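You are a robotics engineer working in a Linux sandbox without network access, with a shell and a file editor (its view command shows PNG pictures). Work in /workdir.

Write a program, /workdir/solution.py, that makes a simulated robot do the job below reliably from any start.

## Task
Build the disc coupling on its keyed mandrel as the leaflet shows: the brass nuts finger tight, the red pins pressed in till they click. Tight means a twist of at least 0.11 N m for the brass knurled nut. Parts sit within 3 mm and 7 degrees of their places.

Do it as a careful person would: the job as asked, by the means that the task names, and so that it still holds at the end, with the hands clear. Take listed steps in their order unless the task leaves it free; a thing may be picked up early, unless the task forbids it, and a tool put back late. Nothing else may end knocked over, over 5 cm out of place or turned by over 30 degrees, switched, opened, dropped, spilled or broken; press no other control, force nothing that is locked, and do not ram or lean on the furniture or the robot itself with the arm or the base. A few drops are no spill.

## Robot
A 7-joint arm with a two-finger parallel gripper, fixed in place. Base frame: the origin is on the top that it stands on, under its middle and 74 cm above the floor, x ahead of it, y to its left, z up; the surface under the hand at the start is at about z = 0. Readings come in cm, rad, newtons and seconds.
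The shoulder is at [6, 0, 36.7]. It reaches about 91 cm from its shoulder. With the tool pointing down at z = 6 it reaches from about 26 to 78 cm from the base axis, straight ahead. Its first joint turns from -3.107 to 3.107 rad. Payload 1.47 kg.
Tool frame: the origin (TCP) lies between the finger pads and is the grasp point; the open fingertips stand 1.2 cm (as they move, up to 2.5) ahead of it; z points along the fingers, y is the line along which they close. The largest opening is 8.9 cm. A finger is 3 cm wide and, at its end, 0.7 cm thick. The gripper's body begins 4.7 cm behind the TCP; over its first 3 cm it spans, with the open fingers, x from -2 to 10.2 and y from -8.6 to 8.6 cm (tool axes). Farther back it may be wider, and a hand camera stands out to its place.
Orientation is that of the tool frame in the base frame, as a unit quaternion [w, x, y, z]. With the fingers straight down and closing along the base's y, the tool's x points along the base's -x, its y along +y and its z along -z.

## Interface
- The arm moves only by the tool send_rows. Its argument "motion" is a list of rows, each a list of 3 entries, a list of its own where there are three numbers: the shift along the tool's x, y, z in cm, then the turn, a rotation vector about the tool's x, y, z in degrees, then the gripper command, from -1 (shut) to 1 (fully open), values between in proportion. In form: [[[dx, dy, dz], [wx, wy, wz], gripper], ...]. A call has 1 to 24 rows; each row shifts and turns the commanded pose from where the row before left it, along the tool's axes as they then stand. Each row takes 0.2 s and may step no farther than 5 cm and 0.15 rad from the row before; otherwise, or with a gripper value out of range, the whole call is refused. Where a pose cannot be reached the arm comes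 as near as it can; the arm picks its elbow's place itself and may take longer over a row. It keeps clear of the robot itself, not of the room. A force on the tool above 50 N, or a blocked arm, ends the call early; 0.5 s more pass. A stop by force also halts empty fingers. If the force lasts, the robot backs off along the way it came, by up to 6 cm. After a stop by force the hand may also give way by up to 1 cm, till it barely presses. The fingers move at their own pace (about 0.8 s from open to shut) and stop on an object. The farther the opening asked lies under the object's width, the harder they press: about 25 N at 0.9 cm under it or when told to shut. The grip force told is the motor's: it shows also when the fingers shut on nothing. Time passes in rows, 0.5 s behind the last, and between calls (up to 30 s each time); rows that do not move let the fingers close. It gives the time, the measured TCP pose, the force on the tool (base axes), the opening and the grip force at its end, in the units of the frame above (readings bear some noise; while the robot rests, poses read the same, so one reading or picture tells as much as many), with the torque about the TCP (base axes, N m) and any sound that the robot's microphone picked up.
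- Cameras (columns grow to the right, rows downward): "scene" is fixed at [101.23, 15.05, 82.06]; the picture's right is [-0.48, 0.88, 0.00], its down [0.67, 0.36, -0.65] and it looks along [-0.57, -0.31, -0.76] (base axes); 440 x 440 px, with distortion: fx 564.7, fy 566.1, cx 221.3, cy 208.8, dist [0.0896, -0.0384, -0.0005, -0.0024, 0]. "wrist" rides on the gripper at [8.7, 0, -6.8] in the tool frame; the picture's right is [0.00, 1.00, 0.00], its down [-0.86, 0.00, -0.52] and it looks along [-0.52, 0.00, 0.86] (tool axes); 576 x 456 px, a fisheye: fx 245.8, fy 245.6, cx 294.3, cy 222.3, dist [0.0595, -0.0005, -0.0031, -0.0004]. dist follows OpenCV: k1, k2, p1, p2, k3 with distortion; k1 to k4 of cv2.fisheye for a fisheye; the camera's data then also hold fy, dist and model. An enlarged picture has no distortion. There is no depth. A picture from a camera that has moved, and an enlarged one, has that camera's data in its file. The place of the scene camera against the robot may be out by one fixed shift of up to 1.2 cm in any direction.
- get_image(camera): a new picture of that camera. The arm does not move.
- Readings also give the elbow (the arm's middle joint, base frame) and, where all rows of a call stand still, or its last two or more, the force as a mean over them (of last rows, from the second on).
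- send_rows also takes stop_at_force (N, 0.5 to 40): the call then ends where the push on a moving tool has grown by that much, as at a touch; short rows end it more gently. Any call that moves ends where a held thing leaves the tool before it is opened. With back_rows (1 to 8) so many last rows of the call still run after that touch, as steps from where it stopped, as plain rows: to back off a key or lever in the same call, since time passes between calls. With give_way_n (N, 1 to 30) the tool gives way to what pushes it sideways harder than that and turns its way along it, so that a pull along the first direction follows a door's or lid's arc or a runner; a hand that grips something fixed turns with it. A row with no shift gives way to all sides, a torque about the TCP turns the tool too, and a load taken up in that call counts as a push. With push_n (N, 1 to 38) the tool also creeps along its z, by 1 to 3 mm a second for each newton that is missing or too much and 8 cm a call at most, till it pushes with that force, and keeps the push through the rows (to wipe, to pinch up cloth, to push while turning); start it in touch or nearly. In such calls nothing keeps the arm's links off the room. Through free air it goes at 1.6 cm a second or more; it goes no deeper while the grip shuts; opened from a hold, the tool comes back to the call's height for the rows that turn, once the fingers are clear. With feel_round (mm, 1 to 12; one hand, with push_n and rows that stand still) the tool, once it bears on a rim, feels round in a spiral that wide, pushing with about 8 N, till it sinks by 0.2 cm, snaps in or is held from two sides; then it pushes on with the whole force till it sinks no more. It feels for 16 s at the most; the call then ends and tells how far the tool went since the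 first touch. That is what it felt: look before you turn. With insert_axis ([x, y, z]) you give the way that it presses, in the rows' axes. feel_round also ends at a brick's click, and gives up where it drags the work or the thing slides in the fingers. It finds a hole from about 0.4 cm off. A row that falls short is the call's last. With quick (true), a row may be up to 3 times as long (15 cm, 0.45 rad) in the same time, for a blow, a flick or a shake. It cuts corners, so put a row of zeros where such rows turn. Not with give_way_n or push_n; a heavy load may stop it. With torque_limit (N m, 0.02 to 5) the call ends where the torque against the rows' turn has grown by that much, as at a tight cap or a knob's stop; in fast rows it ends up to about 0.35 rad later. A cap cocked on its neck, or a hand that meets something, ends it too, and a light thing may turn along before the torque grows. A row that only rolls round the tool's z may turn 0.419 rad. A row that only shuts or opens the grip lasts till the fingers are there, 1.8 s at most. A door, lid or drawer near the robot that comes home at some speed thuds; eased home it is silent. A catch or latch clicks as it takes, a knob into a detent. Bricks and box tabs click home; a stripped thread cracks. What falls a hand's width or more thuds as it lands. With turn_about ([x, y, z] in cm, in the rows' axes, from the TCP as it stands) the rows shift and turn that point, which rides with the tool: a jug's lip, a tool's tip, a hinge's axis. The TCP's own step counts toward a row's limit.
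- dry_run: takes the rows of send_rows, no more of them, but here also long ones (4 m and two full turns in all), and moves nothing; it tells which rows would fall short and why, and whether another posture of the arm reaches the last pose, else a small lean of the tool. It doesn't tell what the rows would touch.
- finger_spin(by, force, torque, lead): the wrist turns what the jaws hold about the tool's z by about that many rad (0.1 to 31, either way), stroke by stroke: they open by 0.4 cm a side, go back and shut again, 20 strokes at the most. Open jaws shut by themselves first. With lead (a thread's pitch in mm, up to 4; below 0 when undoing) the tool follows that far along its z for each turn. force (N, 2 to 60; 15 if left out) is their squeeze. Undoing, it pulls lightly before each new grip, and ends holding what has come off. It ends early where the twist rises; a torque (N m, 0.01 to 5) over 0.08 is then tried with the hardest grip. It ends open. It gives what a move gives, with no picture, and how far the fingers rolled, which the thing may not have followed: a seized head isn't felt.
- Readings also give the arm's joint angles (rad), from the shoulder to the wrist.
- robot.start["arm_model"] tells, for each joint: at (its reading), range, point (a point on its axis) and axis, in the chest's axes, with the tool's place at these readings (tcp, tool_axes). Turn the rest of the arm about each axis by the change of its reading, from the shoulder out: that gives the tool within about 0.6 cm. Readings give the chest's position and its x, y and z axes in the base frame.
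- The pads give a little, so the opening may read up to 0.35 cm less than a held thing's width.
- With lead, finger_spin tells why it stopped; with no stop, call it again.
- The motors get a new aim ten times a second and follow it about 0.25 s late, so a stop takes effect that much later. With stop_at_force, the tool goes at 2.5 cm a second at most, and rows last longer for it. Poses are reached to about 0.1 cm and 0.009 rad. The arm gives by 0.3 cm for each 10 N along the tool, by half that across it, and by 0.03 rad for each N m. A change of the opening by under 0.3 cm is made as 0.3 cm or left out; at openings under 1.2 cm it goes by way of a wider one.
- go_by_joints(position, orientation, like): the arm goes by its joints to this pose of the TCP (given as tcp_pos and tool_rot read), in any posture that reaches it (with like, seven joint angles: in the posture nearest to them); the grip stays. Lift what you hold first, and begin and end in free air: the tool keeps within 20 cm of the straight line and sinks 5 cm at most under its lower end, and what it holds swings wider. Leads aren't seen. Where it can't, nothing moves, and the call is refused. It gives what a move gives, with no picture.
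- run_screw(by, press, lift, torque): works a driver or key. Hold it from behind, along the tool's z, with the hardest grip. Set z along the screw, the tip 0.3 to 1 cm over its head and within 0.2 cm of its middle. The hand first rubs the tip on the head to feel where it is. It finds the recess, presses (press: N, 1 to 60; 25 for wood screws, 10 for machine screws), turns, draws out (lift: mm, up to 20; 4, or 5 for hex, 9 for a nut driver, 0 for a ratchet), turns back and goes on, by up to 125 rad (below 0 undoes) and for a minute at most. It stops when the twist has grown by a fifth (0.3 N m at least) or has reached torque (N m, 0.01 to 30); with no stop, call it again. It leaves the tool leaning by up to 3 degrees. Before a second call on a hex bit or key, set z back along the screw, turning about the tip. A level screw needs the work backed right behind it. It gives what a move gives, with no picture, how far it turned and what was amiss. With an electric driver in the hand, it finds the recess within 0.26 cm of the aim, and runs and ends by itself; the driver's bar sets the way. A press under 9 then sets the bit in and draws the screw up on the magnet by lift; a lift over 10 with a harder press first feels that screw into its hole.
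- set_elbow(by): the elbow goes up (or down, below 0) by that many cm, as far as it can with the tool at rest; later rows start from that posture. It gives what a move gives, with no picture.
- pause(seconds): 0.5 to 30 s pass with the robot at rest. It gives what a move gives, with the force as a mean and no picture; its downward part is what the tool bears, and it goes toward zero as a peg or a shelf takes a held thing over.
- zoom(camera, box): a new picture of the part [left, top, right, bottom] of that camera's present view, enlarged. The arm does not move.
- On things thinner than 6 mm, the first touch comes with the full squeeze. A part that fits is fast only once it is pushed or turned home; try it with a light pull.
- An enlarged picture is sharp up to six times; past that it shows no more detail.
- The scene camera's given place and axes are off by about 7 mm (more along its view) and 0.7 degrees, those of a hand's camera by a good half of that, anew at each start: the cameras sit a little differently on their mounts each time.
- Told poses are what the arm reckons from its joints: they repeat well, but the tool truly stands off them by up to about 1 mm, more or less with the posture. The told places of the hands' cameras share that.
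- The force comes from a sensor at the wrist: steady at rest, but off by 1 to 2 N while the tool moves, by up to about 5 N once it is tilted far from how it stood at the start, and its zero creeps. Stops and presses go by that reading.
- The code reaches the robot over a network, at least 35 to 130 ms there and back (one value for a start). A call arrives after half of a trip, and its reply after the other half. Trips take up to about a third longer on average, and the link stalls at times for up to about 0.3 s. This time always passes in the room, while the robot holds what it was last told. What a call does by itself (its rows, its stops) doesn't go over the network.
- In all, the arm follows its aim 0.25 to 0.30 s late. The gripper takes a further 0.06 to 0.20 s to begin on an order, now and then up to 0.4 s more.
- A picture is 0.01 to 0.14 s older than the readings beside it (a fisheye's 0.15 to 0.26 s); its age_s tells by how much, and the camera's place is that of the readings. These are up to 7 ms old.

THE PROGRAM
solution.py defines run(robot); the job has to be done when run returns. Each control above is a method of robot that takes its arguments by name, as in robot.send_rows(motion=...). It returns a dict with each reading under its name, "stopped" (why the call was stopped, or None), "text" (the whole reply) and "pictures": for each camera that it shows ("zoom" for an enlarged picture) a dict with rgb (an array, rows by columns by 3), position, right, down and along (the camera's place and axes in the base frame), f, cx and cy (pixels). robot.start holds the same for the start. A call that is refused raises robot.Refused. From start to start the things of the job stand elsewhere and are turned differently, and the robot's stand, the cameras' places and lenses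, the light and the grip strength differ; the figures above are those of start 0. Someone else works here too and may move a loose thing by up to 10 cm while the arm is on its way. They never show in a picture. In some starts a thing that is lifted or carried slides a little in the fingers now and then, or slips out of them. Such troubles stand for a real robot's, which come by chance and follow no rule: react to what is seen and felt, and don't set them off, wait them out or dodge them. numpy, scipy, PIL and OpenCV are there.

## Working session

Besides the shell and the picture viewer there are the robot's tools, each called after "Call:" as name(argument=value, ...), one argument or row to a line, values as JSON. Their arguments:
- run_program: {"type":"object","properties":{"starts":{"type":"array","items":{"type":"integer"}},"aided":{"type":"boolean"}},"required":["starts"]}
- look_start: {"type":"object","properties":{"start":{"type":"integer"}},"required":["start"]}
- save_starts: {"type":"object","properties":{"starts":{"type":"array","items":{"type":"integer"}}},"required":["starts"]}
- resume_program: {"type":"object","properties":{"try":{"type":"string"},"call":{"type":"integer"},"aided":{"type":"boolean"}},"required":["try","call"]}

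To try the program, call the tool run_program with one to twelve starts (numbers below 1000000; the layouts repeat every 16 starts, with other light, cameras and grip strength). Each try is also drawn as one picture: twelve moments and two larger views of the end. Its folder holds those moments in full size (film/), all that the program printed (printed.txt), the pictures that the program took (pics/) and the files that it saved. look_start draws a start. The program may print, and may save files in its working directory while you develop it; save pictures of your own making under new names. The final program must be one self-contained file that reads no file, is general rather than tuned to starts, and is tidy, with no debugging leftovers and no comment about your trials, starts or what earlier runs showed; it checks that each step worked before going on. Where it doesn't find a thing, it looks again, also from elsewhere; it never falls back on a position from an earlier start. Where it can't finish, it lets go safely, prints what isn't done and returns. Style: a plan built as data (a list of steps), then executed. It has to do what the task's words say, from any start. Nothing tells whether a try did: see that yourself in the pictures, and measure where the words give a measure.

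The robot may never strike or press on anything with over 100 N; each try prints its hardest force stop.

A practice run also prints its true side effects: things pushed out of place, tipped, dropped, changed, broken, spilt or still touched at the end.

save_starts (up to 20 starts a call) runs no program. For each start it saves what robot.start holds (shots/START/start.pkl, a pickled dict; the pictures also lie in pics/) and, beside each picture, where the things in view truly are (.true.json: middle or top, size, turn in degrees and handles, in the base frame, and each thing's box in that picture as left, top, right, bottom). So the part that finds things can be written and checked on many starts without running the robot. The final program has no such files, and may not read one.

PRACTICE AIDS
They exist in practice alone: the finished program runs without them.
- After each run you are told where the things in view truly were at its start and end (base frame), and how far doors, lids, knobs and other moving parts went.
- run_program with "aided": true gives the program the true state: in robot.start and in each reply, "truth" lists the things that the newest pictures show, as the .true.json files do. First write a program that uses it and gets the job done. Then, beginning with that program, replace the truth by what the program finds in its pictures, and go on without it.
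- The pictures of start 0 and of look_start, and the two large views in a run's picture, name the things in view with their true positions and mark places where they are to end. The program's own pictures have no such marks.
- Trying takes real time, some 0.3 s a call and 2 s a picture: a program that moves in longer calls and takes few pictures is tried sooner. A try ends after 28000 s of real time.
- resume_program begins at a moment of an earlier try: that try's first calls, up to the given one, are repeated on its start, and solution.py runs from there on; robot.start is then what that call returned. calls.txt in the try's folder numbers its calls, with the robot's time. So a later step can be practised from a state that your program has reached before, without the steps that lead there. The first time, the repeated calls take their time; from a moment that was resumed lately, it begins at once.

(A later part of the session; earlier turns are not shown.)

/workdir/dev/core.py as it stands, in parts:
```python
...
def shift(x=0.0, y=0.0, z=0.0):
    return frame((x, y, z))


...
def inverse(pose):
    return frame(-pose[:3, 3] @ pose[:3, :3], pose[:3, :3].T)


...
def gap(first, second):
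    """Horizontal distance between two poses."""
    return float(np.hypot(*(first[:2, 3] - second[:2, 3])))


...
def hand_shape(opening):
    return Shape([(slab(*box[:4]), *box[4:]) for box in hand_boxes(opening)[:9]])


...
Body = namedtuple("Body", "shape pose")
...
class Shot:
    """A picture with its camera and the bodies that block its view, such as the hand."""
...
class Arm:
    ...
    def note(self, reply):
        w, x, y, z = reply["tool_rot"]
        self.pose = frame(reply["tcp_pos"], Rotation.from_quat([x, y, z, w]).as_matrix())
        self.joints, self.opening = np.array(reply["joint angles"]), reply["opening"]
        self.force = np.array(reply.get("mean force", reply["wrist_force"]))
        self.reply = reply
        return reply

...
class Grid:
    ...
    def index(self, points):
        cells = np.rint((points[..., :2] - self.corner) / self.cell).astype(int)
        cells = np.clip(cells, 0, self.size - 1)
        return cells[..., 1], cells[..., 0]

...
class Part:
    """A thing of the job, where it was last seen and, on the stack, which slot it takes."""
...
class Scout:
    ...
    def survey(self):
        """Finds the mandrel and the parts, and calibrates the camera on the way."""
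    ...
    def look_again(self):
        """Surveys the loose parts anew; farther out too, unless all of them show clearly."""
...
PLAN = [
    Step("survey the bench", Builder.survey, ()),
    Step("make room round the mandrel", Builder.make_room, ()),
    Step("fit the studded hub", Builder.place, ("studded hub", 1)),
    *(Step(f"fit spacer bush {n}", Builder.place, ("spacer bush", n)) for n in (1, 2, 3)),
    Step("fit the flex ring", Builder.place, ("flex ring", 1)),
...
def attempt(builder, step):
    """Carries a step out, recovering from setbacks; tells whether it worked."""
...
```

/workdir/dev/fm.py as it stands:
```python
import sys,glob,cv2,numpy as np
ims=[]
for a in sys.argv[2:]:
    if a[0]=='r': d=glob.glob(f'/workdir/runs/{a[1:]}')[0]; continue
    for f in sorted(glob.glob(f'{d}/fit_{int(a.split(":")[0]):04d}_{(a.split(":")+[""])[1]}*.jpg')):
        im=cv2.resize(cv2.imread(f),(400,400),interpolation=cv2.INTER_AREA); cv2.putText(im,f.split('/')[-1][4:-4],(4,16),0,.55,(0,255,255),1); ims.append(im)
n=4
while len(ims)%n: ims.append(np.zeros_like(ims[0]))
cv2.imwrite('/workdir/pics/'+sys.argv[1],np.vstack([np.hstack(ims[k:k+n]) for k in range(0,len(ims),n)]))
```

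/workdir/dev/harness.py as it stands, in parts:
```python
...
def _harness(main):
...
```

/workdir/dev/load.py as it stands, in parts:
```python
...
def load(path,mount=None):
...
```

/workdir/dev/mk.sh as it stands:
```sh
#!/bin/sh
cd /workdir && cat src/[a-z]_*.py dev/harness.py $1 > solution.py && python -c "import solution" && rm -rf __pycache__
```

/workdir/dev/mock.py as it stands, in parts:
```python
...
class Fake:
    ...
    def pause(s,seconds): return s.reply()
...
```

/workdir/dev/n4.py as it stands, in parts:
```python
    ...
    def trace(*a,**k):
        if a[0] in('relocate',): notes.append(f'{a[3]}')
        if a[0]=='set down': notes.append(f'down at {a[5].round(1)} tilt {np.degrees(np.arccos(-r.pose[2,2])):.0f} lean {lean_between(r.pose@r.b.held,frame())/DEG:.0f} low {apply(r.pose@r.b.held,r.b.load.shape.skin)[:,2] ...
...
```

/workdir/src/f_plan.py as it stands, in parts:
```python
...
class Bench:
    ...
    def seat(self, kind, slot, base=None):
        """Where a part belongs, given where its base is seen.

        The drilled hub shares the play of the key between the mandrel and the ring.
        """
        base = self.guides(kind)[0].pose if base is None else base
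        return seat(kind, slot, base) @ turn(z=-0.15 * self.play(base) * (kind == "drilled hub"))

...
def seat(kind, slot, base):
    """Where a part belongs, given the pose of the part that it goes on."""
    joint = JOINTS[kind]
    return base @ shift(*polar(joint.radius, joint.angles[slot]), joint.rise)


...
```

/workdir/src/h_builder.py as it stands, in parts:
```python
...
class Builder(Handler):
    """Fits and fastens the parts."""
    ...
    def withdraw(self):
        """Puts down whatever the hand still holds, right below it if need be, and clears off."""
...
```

```bash
cd /workdir/dev; cat > t15.py <<'E'


import json as _json, glob as _glob
from PIL import Image as _Image
_CASES = {2013: ("032_start2013", "fit the flex ring", {"studded hub": [0], "spacer bush": [0, 1, 2]}, 1),
          2008: ("032_start2008", "insert red pin 3", {"studded hub": [0], "spacer bush": [0, 1, 2], "flex ring": [0], "brass nut": [0, 1, 2], "drilled hub": [0], "red pin": None}, 1)}


def _from_pictures(robot, start):
    folder, step, built, _ = _CASES[start]
    robot.start = _pickle.load(open(f"/workdir/shots/{start}/start.pkl", "rb"))
    builder = Builder(robot)
    files = sorted(f[:-5] for f in _glob.glob(f"/workdir/runs/{folder}/pics/0*.json") if "/000_" not in f)
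    def saved(*a, **k):
        f = files.pop(0)
        d = _json.load(open(f + ".json")); d["rgb"] = np.array(_Image.open(f + ".png").convert("RGB"))
        shot = Shot(d, builder.arm.mount)
        return Shot(d, builder.arm.mount, Body(hand_shape(8.87), shot.told @ inverse(builder.arm.camera)))
    builder.arm.picture = builder.arm.close_up = saved
    builder.visit = lambda *a: None
    builder.survey()
    del builder.arm.picture, builder.arm.close_up, builder.visit
    b = builder.bench
    for kind, slots in built.items():
        if slots is None:
            slots = [k for k in range(3) if min(gap(b.seat(kind, k), shift(*p)) for p in _PINS) < 1.5]
        for slot in slots:
            b.built.append(Part(kind, b.seat(kind, slot), slot))
    builder.arm.note(robot.pause(seconds=0.5))
    builder.arm.aimed, builder.arm.grip = builder.arm.pose, 2 * builder.arm.opening / 8.9 - 1
    return builder, [s.name for s in PLAN].index(step)


_PINS = [(46.8, -6.5), (44.7, -12.7)]


def _main(robot):
    start = 2013 if robot.start["time_s"] < 800 else 2008
    builder, first = _from_pictures(robot, start)
    trace("resumed", [(p.kind, p.slot) for p in builder.bench.built])
    builder.look_again()
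    for step in PLAN[first:first + _CASES[start][3]]:
        trace("STEP", step.name, builder=builder)
        print(step.name, attempt(builder, step))
    builder.withdraw()


TRIES = 4
run = _harness(_main)
E
cd ..; sh dev/mk.sh dev/t15.py; grep -n "" runs/032_start2008/calls.txt | awk -F: '$1>445 && $1<560' | cut -d: -f2 | awk '{printf "%s:%s ", $1, substr($4,1,4)}'
```

```text
446:send 447:send 448:go_b 449:go_b 450:paus 451:send 452:get_ 453:zoom 454:go_b 455:paus 456:get_ 457:zoom 458:go_b 459:paus 460:get_ 461:zoom 462:go_b 463:paus 464:get_ 465:zoom 466:go_b 467:paus 468:get_ 469:zoom 470:go_b 471:paus 472:get_ 473:zoom 474:go_b 475:go_b 476:go_b 477:paus 478:get_ 479:zoom 480:go_b 481:go_b 482:paus 483:get_ 484:zoom 485:go_b 486:paus 487:get_ 488:zoom 489:go_b 490:paus 491:get_ 492:zoom 493:go_b 494:paus 495:get_ 496:zoom 497:go_b 498:paus 499:get_ 500:zoom 501:send 502:go_b 503:go_b 504:paus 505:zoom 506:dry_ 507:send 508:send 509:send 510:send 511:send 512:paus 513:go_b 514:paus 515:send 516:send 517:paus 518:send 519:send 520:send 521:go_b 522:go_b 523:go_b 524:go_b 525:paus 526:zoom 527:dry_ 528:send 529:send 530:send 531:send 532:send 533:paus 534:go_b 535:go_b 536:paus 537:paus 538:zoom 539:zoom 540:send 541:paus 542:zoom 543:zoom 544:send 545:send 546:send 547:send 548:send 549:paus 550:zoom 551:send 552:go_b 553:paus 554:zoom 555:send 556:send 557:send 558:send 559:send 
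```

Call:
resume_program(
  try="032_start2013",
  call=239,
  aided=true,
)

```text
start 2013: the program ran to its end; ended at 741 s after 171 calls; force stops 0; side effects: none; picture: runs/034_start2013/film.png
truly, at the start (base frame, cm): studded hub middle [43.3, -30.5, 2.5], turned 70.0 degrees; bushed flex ring middle [48.9, -12.6, 0.7], turned 66.0 degrees; drilled hub middle [31.1, -10.0, 1.4], turned 124.0 degrees; spacer bush middle [31.7, -29.0, 0.5], turned 77.0 degrees; spacer bush middle [27.9, -18.9, 0.5], turned -105.0 degrees; spacer bush middle [22.9, -17.6, 0.5], turned -84.0 degrees; brass knurled nut middle [33.9, -34.6, 0.8], turned 6.0 degrees; red drive pin middle [14.7, -20.6, 0.7], turned 97.0 degrees; brass knurled nut middle [61.2, -22.6, 0.8], turned -110.0 degrees; red drive pin middle [23.5, -27.4, 0.7], turned -60.0 degrees; brass knurled nut middle [47.5, -51.4, 0.8], turned 22.0 degrees; red drive pin middle [32.5, -18.0, 0.7], turned 160.0 degrees; leaflet middle [17.8, -42.0, 13.3], turned 135.0 degrees; nut block middle [52.1, -41.9, 0.5], turned 135.0 degrees; pin block middle [18.2, -8.0, 1.2], turned 135.0 degrees
truly, at the end (base frame, cm): studded hub middle [36.2, -23.9, 3.5], turned 135.0 degrees; bushed flex ring middle [42.0, -17.7, 0.7], turned -166.0 degrees; drilled hub middle [31.1, -10.0, 1.4], turned 124.0 degrees; spacer bush middle [40.6, -24.2, 4.3], turned 3.0 degrees; spacer bush middle [34.2, -25.9, 4.3], turned -46.0 degrees; spacer bush middle [36.0, -19.6, 4.3], turned -81.0 degrees; brass knurled nut middle [33.9, -34.6, 0.8], turned 6.0 degrees; red drive pin middle [14.7, -20.6, 0.7], turned 97.0 degrees; brass knurled nut middle [61.2, -22.6, 0.8], turned -110.0 degrees; red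 drive pin middle [23.5, -27.4, 0.7], turned -60.0 degrees; brass knurled nut middle [47.5, -51.4, 0.8], turned 22.0 degrees; red drive pin middle [54.5, -24.2, 0.7], turned -124.0 degrees; pin block middle [18.2, -8.0, 1.2], turned 135.0 degrees; nut block middle [52.1, -41.9, 0.5], turned 135.0 degrees; leaflet middle [17.8, -42.0, 13.3], turned 135.0 degrees; cylinder barrel middle [59.5, -49.4, 3.2], turned 135.0 degrees
fit the flex ring: the fingers did not close on the flex ring
fit the flex ring: the fingers did not close on the flex ring
fit the flex ring: the fingers did not close on the flex ring
fit the flex ring: the fingers did not close on the flex ring
fit the flex ring False
cpu 299.2 calls 172 MB 315
```

```bash
cd /workdir; cut -c1-260 runs/034_start2013/trace.txt | grep -v "looked again"; ls runs/034_start2013/*.jpg; python dev/fm.py a1.png r034_start2013 $(ls runs/034_start2013/*.jpg | sed 's/.*fit_0*\([0-9]*\)_.*/\1/' | head -8)
```

```text
1 resumed [('studded hub', 0), ('spacer bush', 0), ('spacer bush', 1), ('spacer bush', 2)]
27 fallen flex ring [(0.79, 180, [42.6, -17.1, 1.3]), (0.9, 180, [42.6, -17.1, 1.3])]
31 inspected flex ring 1 0.85 180 [42.62 -17.10 1.31]
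31 STEP fit the flex ring
31 relocate flex ring [42.62 -17.10 1.31] [(np.float64(0.3), 'grasps')]
36 pinpoint flex ring 0.81 [0.03 0.02 -0.00] 180 180
39 at grasp [0.03 0.00 0.03 0.003 -0.002 0.001] [-0.80 0.20 -1.30]
40 shut 7.48 8.30 [-0.69 0.22 2.35]
41 SETBACK the fingers did not close on the flex ring
68 fallen flex ring [(0.78, 180, [42.5, -17.2, 1.4]), (0.83, 180, [42.5, -17.2, 1.3])]
72 inspected flex ring 1 0.86 180 [42.54 -17.18 1.31]
72 relocate flex ring [42.54 -17.18 1.31] [(np.float64(2.0), 'grasps')]
80 pinpoint flex ring 0.88 [0.06 0.01 0.00] 180 180
83 at grasp [-0.03 0.01 0.00 -0.002 -0.001 0.004] [-1.50 0.70 -1.00]
84 shut 7.48 8.30 [-2.02 0.82 1.07]
85 SETBACK the fingers did not close on the flex ring
112 fallen flex ring [(0.82, 180, [42.2, -17.4, 1.3]), (0.79, 180, [42.2, -17.4, 1.3])]
116 inspected flex ring 1 0.86 180 [42.22 -17.45 1.31]
116 relocate flex ring [42.22 -17.45 1.31] [(np.float64(4.3), 'grasps')]
121 pinpoint flex ring 0.82 [0.04 0.06 0.00] 180 180
124 at grasp [-0.03 0.04 -0.02 0.000 -0.002 -0.000] [-0.90 0.50 -1.10]
125 shut 7.48 8.30 [-0.88 0.36 1.79]
126 SETBACK the fingers did not close on the flex ring
153 fallen flex ring [(0.8, 180, [42.1, -17.5, 1.3]), (0.66, 180, [42.1, -17.5, 1.3])]
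157 inspected flex ring 1 0.84 180 [42.16 -17.52 1.31]
157 relocate flex ring [42.16 -17.52 1.31] [(np.float64(6.0), 'grasps')]
165 pinpoint flex ring 0.88 [0.03 0.02 0.00] 180 180
168 at grasp [0.01 0.02 -0.03 -0.001 -0.002 0.003] [-1.50 0.80 -1.00]
169 shut 7.48 8.30 [-0.78 1.38 1.33]
170 SETBACK the fingers did not close on the flex ring
runs/034_start2013/fit_0031_inspected.jpg
runs/034_start2013/fit_0036_pinpoint.jpg
runs/034_start2013/fit_0072_inspected.jpg
runs/034_start2013/fit_0080_pinpoint.jpg
runs/034_start2013/fit_0116_inspected.jpg
runs/034_start2013/fit_0121_pinpoint.jpg
runs/034_start2013/fit_0157_inspected.jpg
runs/034_start2013/fit_0165_pinpoint.jpg
```

View /workdir/pics/a1.png

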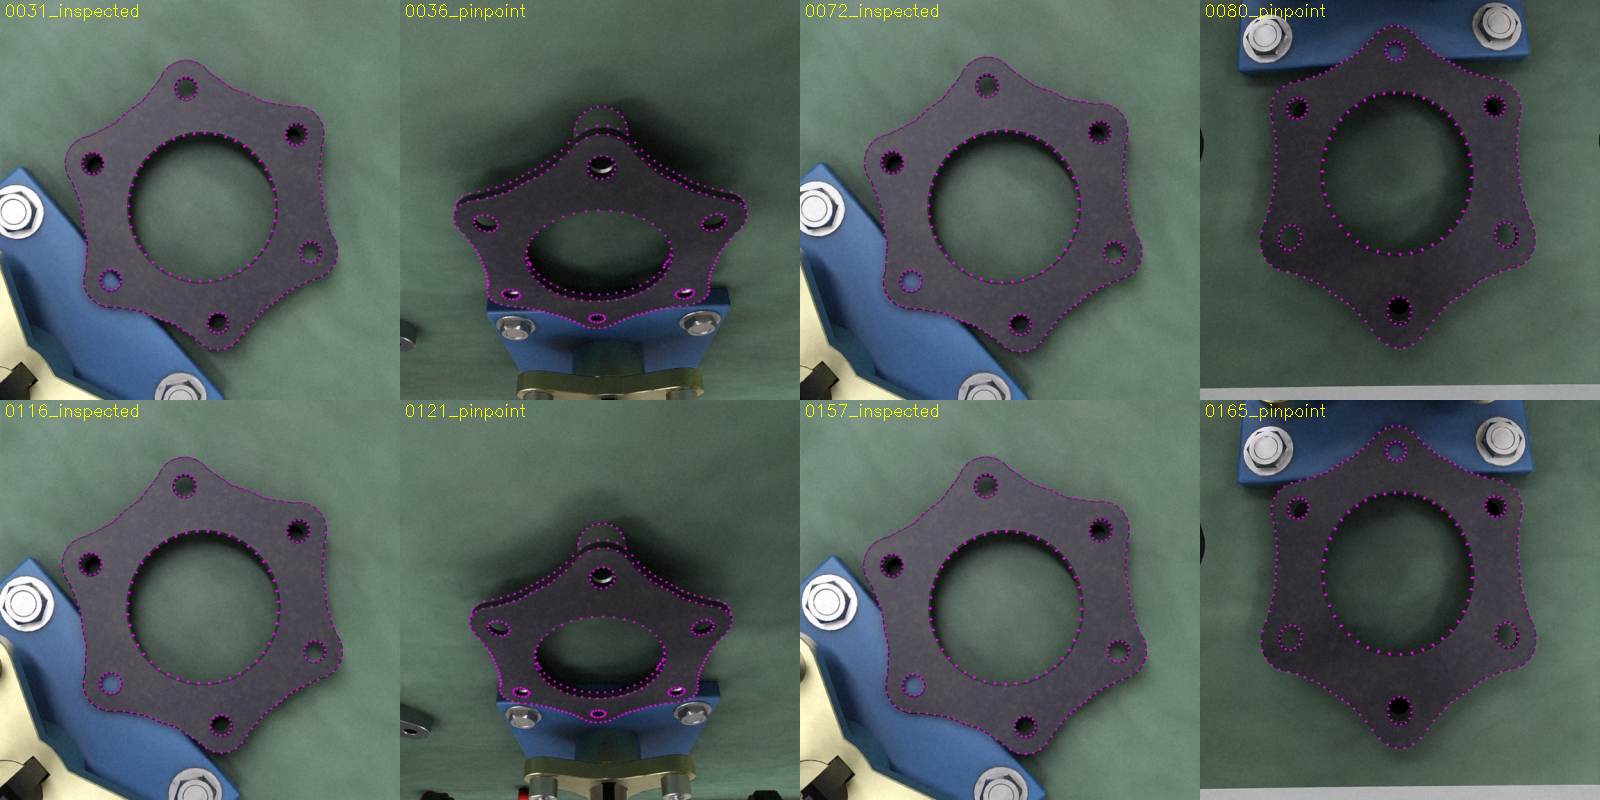

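```bash
cd /workdir; ls src dev runs | head -150; wc -l src/*; cat dev/mk.sh; cat dev/t15.py
```

```text
dev:
bench0.pkl
bench1.pkl
bench10.pkl
bench11.pkl
bench12.pkl
bench13.pkl
bench14.pkl
bench15.pkl
bench2.pkl
bench3.pkl
bench4.pkl
bench5.pkl
bench6.pkl
bench7.pkl
bench8.pkl
bench9.pkl
cal.pkl
core.py
e1.py
e2.py
e3.py
e4.py
ed.py
final_v5.py
fm.py
harness.py
k1.py
k10.py
k11.py
k12.py
k13.py
k14.py
k15.py
k16.py
k17.py
k18.py
k19.py
k2.py
k20.py
k21.py
k22.py
k23.py
k24.py
k25.py
k26.py
k27.py
k28.py
k29.py
k3.py
k30.py
k31.py
k32.py
k33.py
k34.py
k35.py
k36.py
k37.py
k38.py
k39.py
k4.py
k40.py
k41.py
k42.py
k43.py
k44.py
k45.py
k46.py
k47.py
k48.py
k49.py
k5.py
k50.py
k51.py
k52.py
k53.py
k54.py
k6.py
k7.py
k8.py
k9.py
kin0.py
lg.py
lib0.py
load.py
m1.py
m2.py
meas.py
mk.sh
mock.py
n1.py
n2.py
n3.py
n4.py
prof
replay.py
src_v1
strip.py
t1.py
t10.py
t11.py
t12.py
t13.py
t14.py
t15.py
t2.py
t3.py
t4.py
t5.py
t6.py
t7.py
t8.py
t9.py

runs:
002_start1
003_start4
004_start4
005_start4
006_start4
007_start4
007_start6
008_start0
008_start1
008_start2
008_start3
008_start5
008_start7
008_start8
009_start10
009_start11
009_start12
009_start13
009_start14
009_start15
009_start9
010_start11
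011_start9
012_start9
013_start9
014_start0
014_start11
014_start14
015_start0
015_start11
015_start14
015_start6
016_start1
016_start2
016_start3
    99 src/a_geometry.py
   280 src/b_shapes.py
   280 src/c_vision.py
   197 src/d_arm.py
   410 src/e_bench.py
   483 src/f_plan.py
   284 src/g_scout.py
   453 src/h_builder.py
    45 src/i_plan.py
  2531 total
#!/bin/sh
cd /workdir && cat src/[a-z]_*.py dev/harness.py $1 > solution.py && python -c "import solution" && rm -rf __pycache__


import json as _json, glob as _glob
from PIL import Image as _Image
_CASES = {2013: ("032_start2013", "fit the flex ring", {"studded hub": [0], "spacer bush": [0, 1, 2]}, 1),
          2008: ("032_start2008", "insert red pin 3", {"studded hub": [0], "spacer bush": [0, 1, 2], "flex ring": [0], "brass nut": [0, 1, 2], "drilled hub": [0], "red pin": None}, 1)}


def _from_pictures(robot, start):
    folder, step, built, _ = _CASES[start]
    robot.start = _pickle.load(open(f"/workdir/shots/{start}/start.pkl", "rb"))
    builder = Builder(robot)
    files = sorted(f[:-5] for f in _glob.glob(f"/workdir/runs/{folder}/pics/0*.json") if "/000_" not in f)
    def saved(*a, **k):
        f = files.pop(0)
        d = _json.load(open(f + ".json")); d["rgb"] = np.array(_Image.open(f + ".png").convert("RGB"))
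        shot = Shot(d, builder.arm.mount)
        return Shot(d, builder.arm.mount, Body(hand_shape(8.87), shot.told @ inverse(builder.arm.camera)))
    builder.arm.picture = builder.arm.close_up = saved
    builder.visit = lambda *a: None
    builder.survey()
    del builder.arm.picture, builder.arm.close_up, builder.visit
    b = builder.bench
    for kind, slots in built.items():
        if slots is None:
            slots = [k for k in range(3) if min(gap(b.seat(kind, k), shift(*p)) for p in _PINS) < 1.5]
        for slot in slots:
            b.built.append(Part(kind, b.seat(kind, slot), slot))
    builder.arm.note(robot.pause(seconds=0.5))
    builder.arm.aimed, builder.arm.grip = builder.arm.pose, 2 * builder.arm.opening / 8.9 - 1
    return builder, [s.name for s in PLAN].index(step)


_PINS = [(46.8, -6.5), (44.7, -12.7)]


def _main(robot):
    start = 2013 if robot.start["time_s"] < 800 else 2008
    builder, first = _from_pictures(robot, start)
    trace("resumed", [(p.kind, p.slot) for p in builder.bench.built])
    builder.look_again()
    for step in PLAN[first:first + _CASES[start][3]]:
        trace("STEP", step.name, builder=builder)
        print(step.name, attempt(builder, step))
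    builder.withdraw()


TRIES = 4
run = _harness(_main)
```

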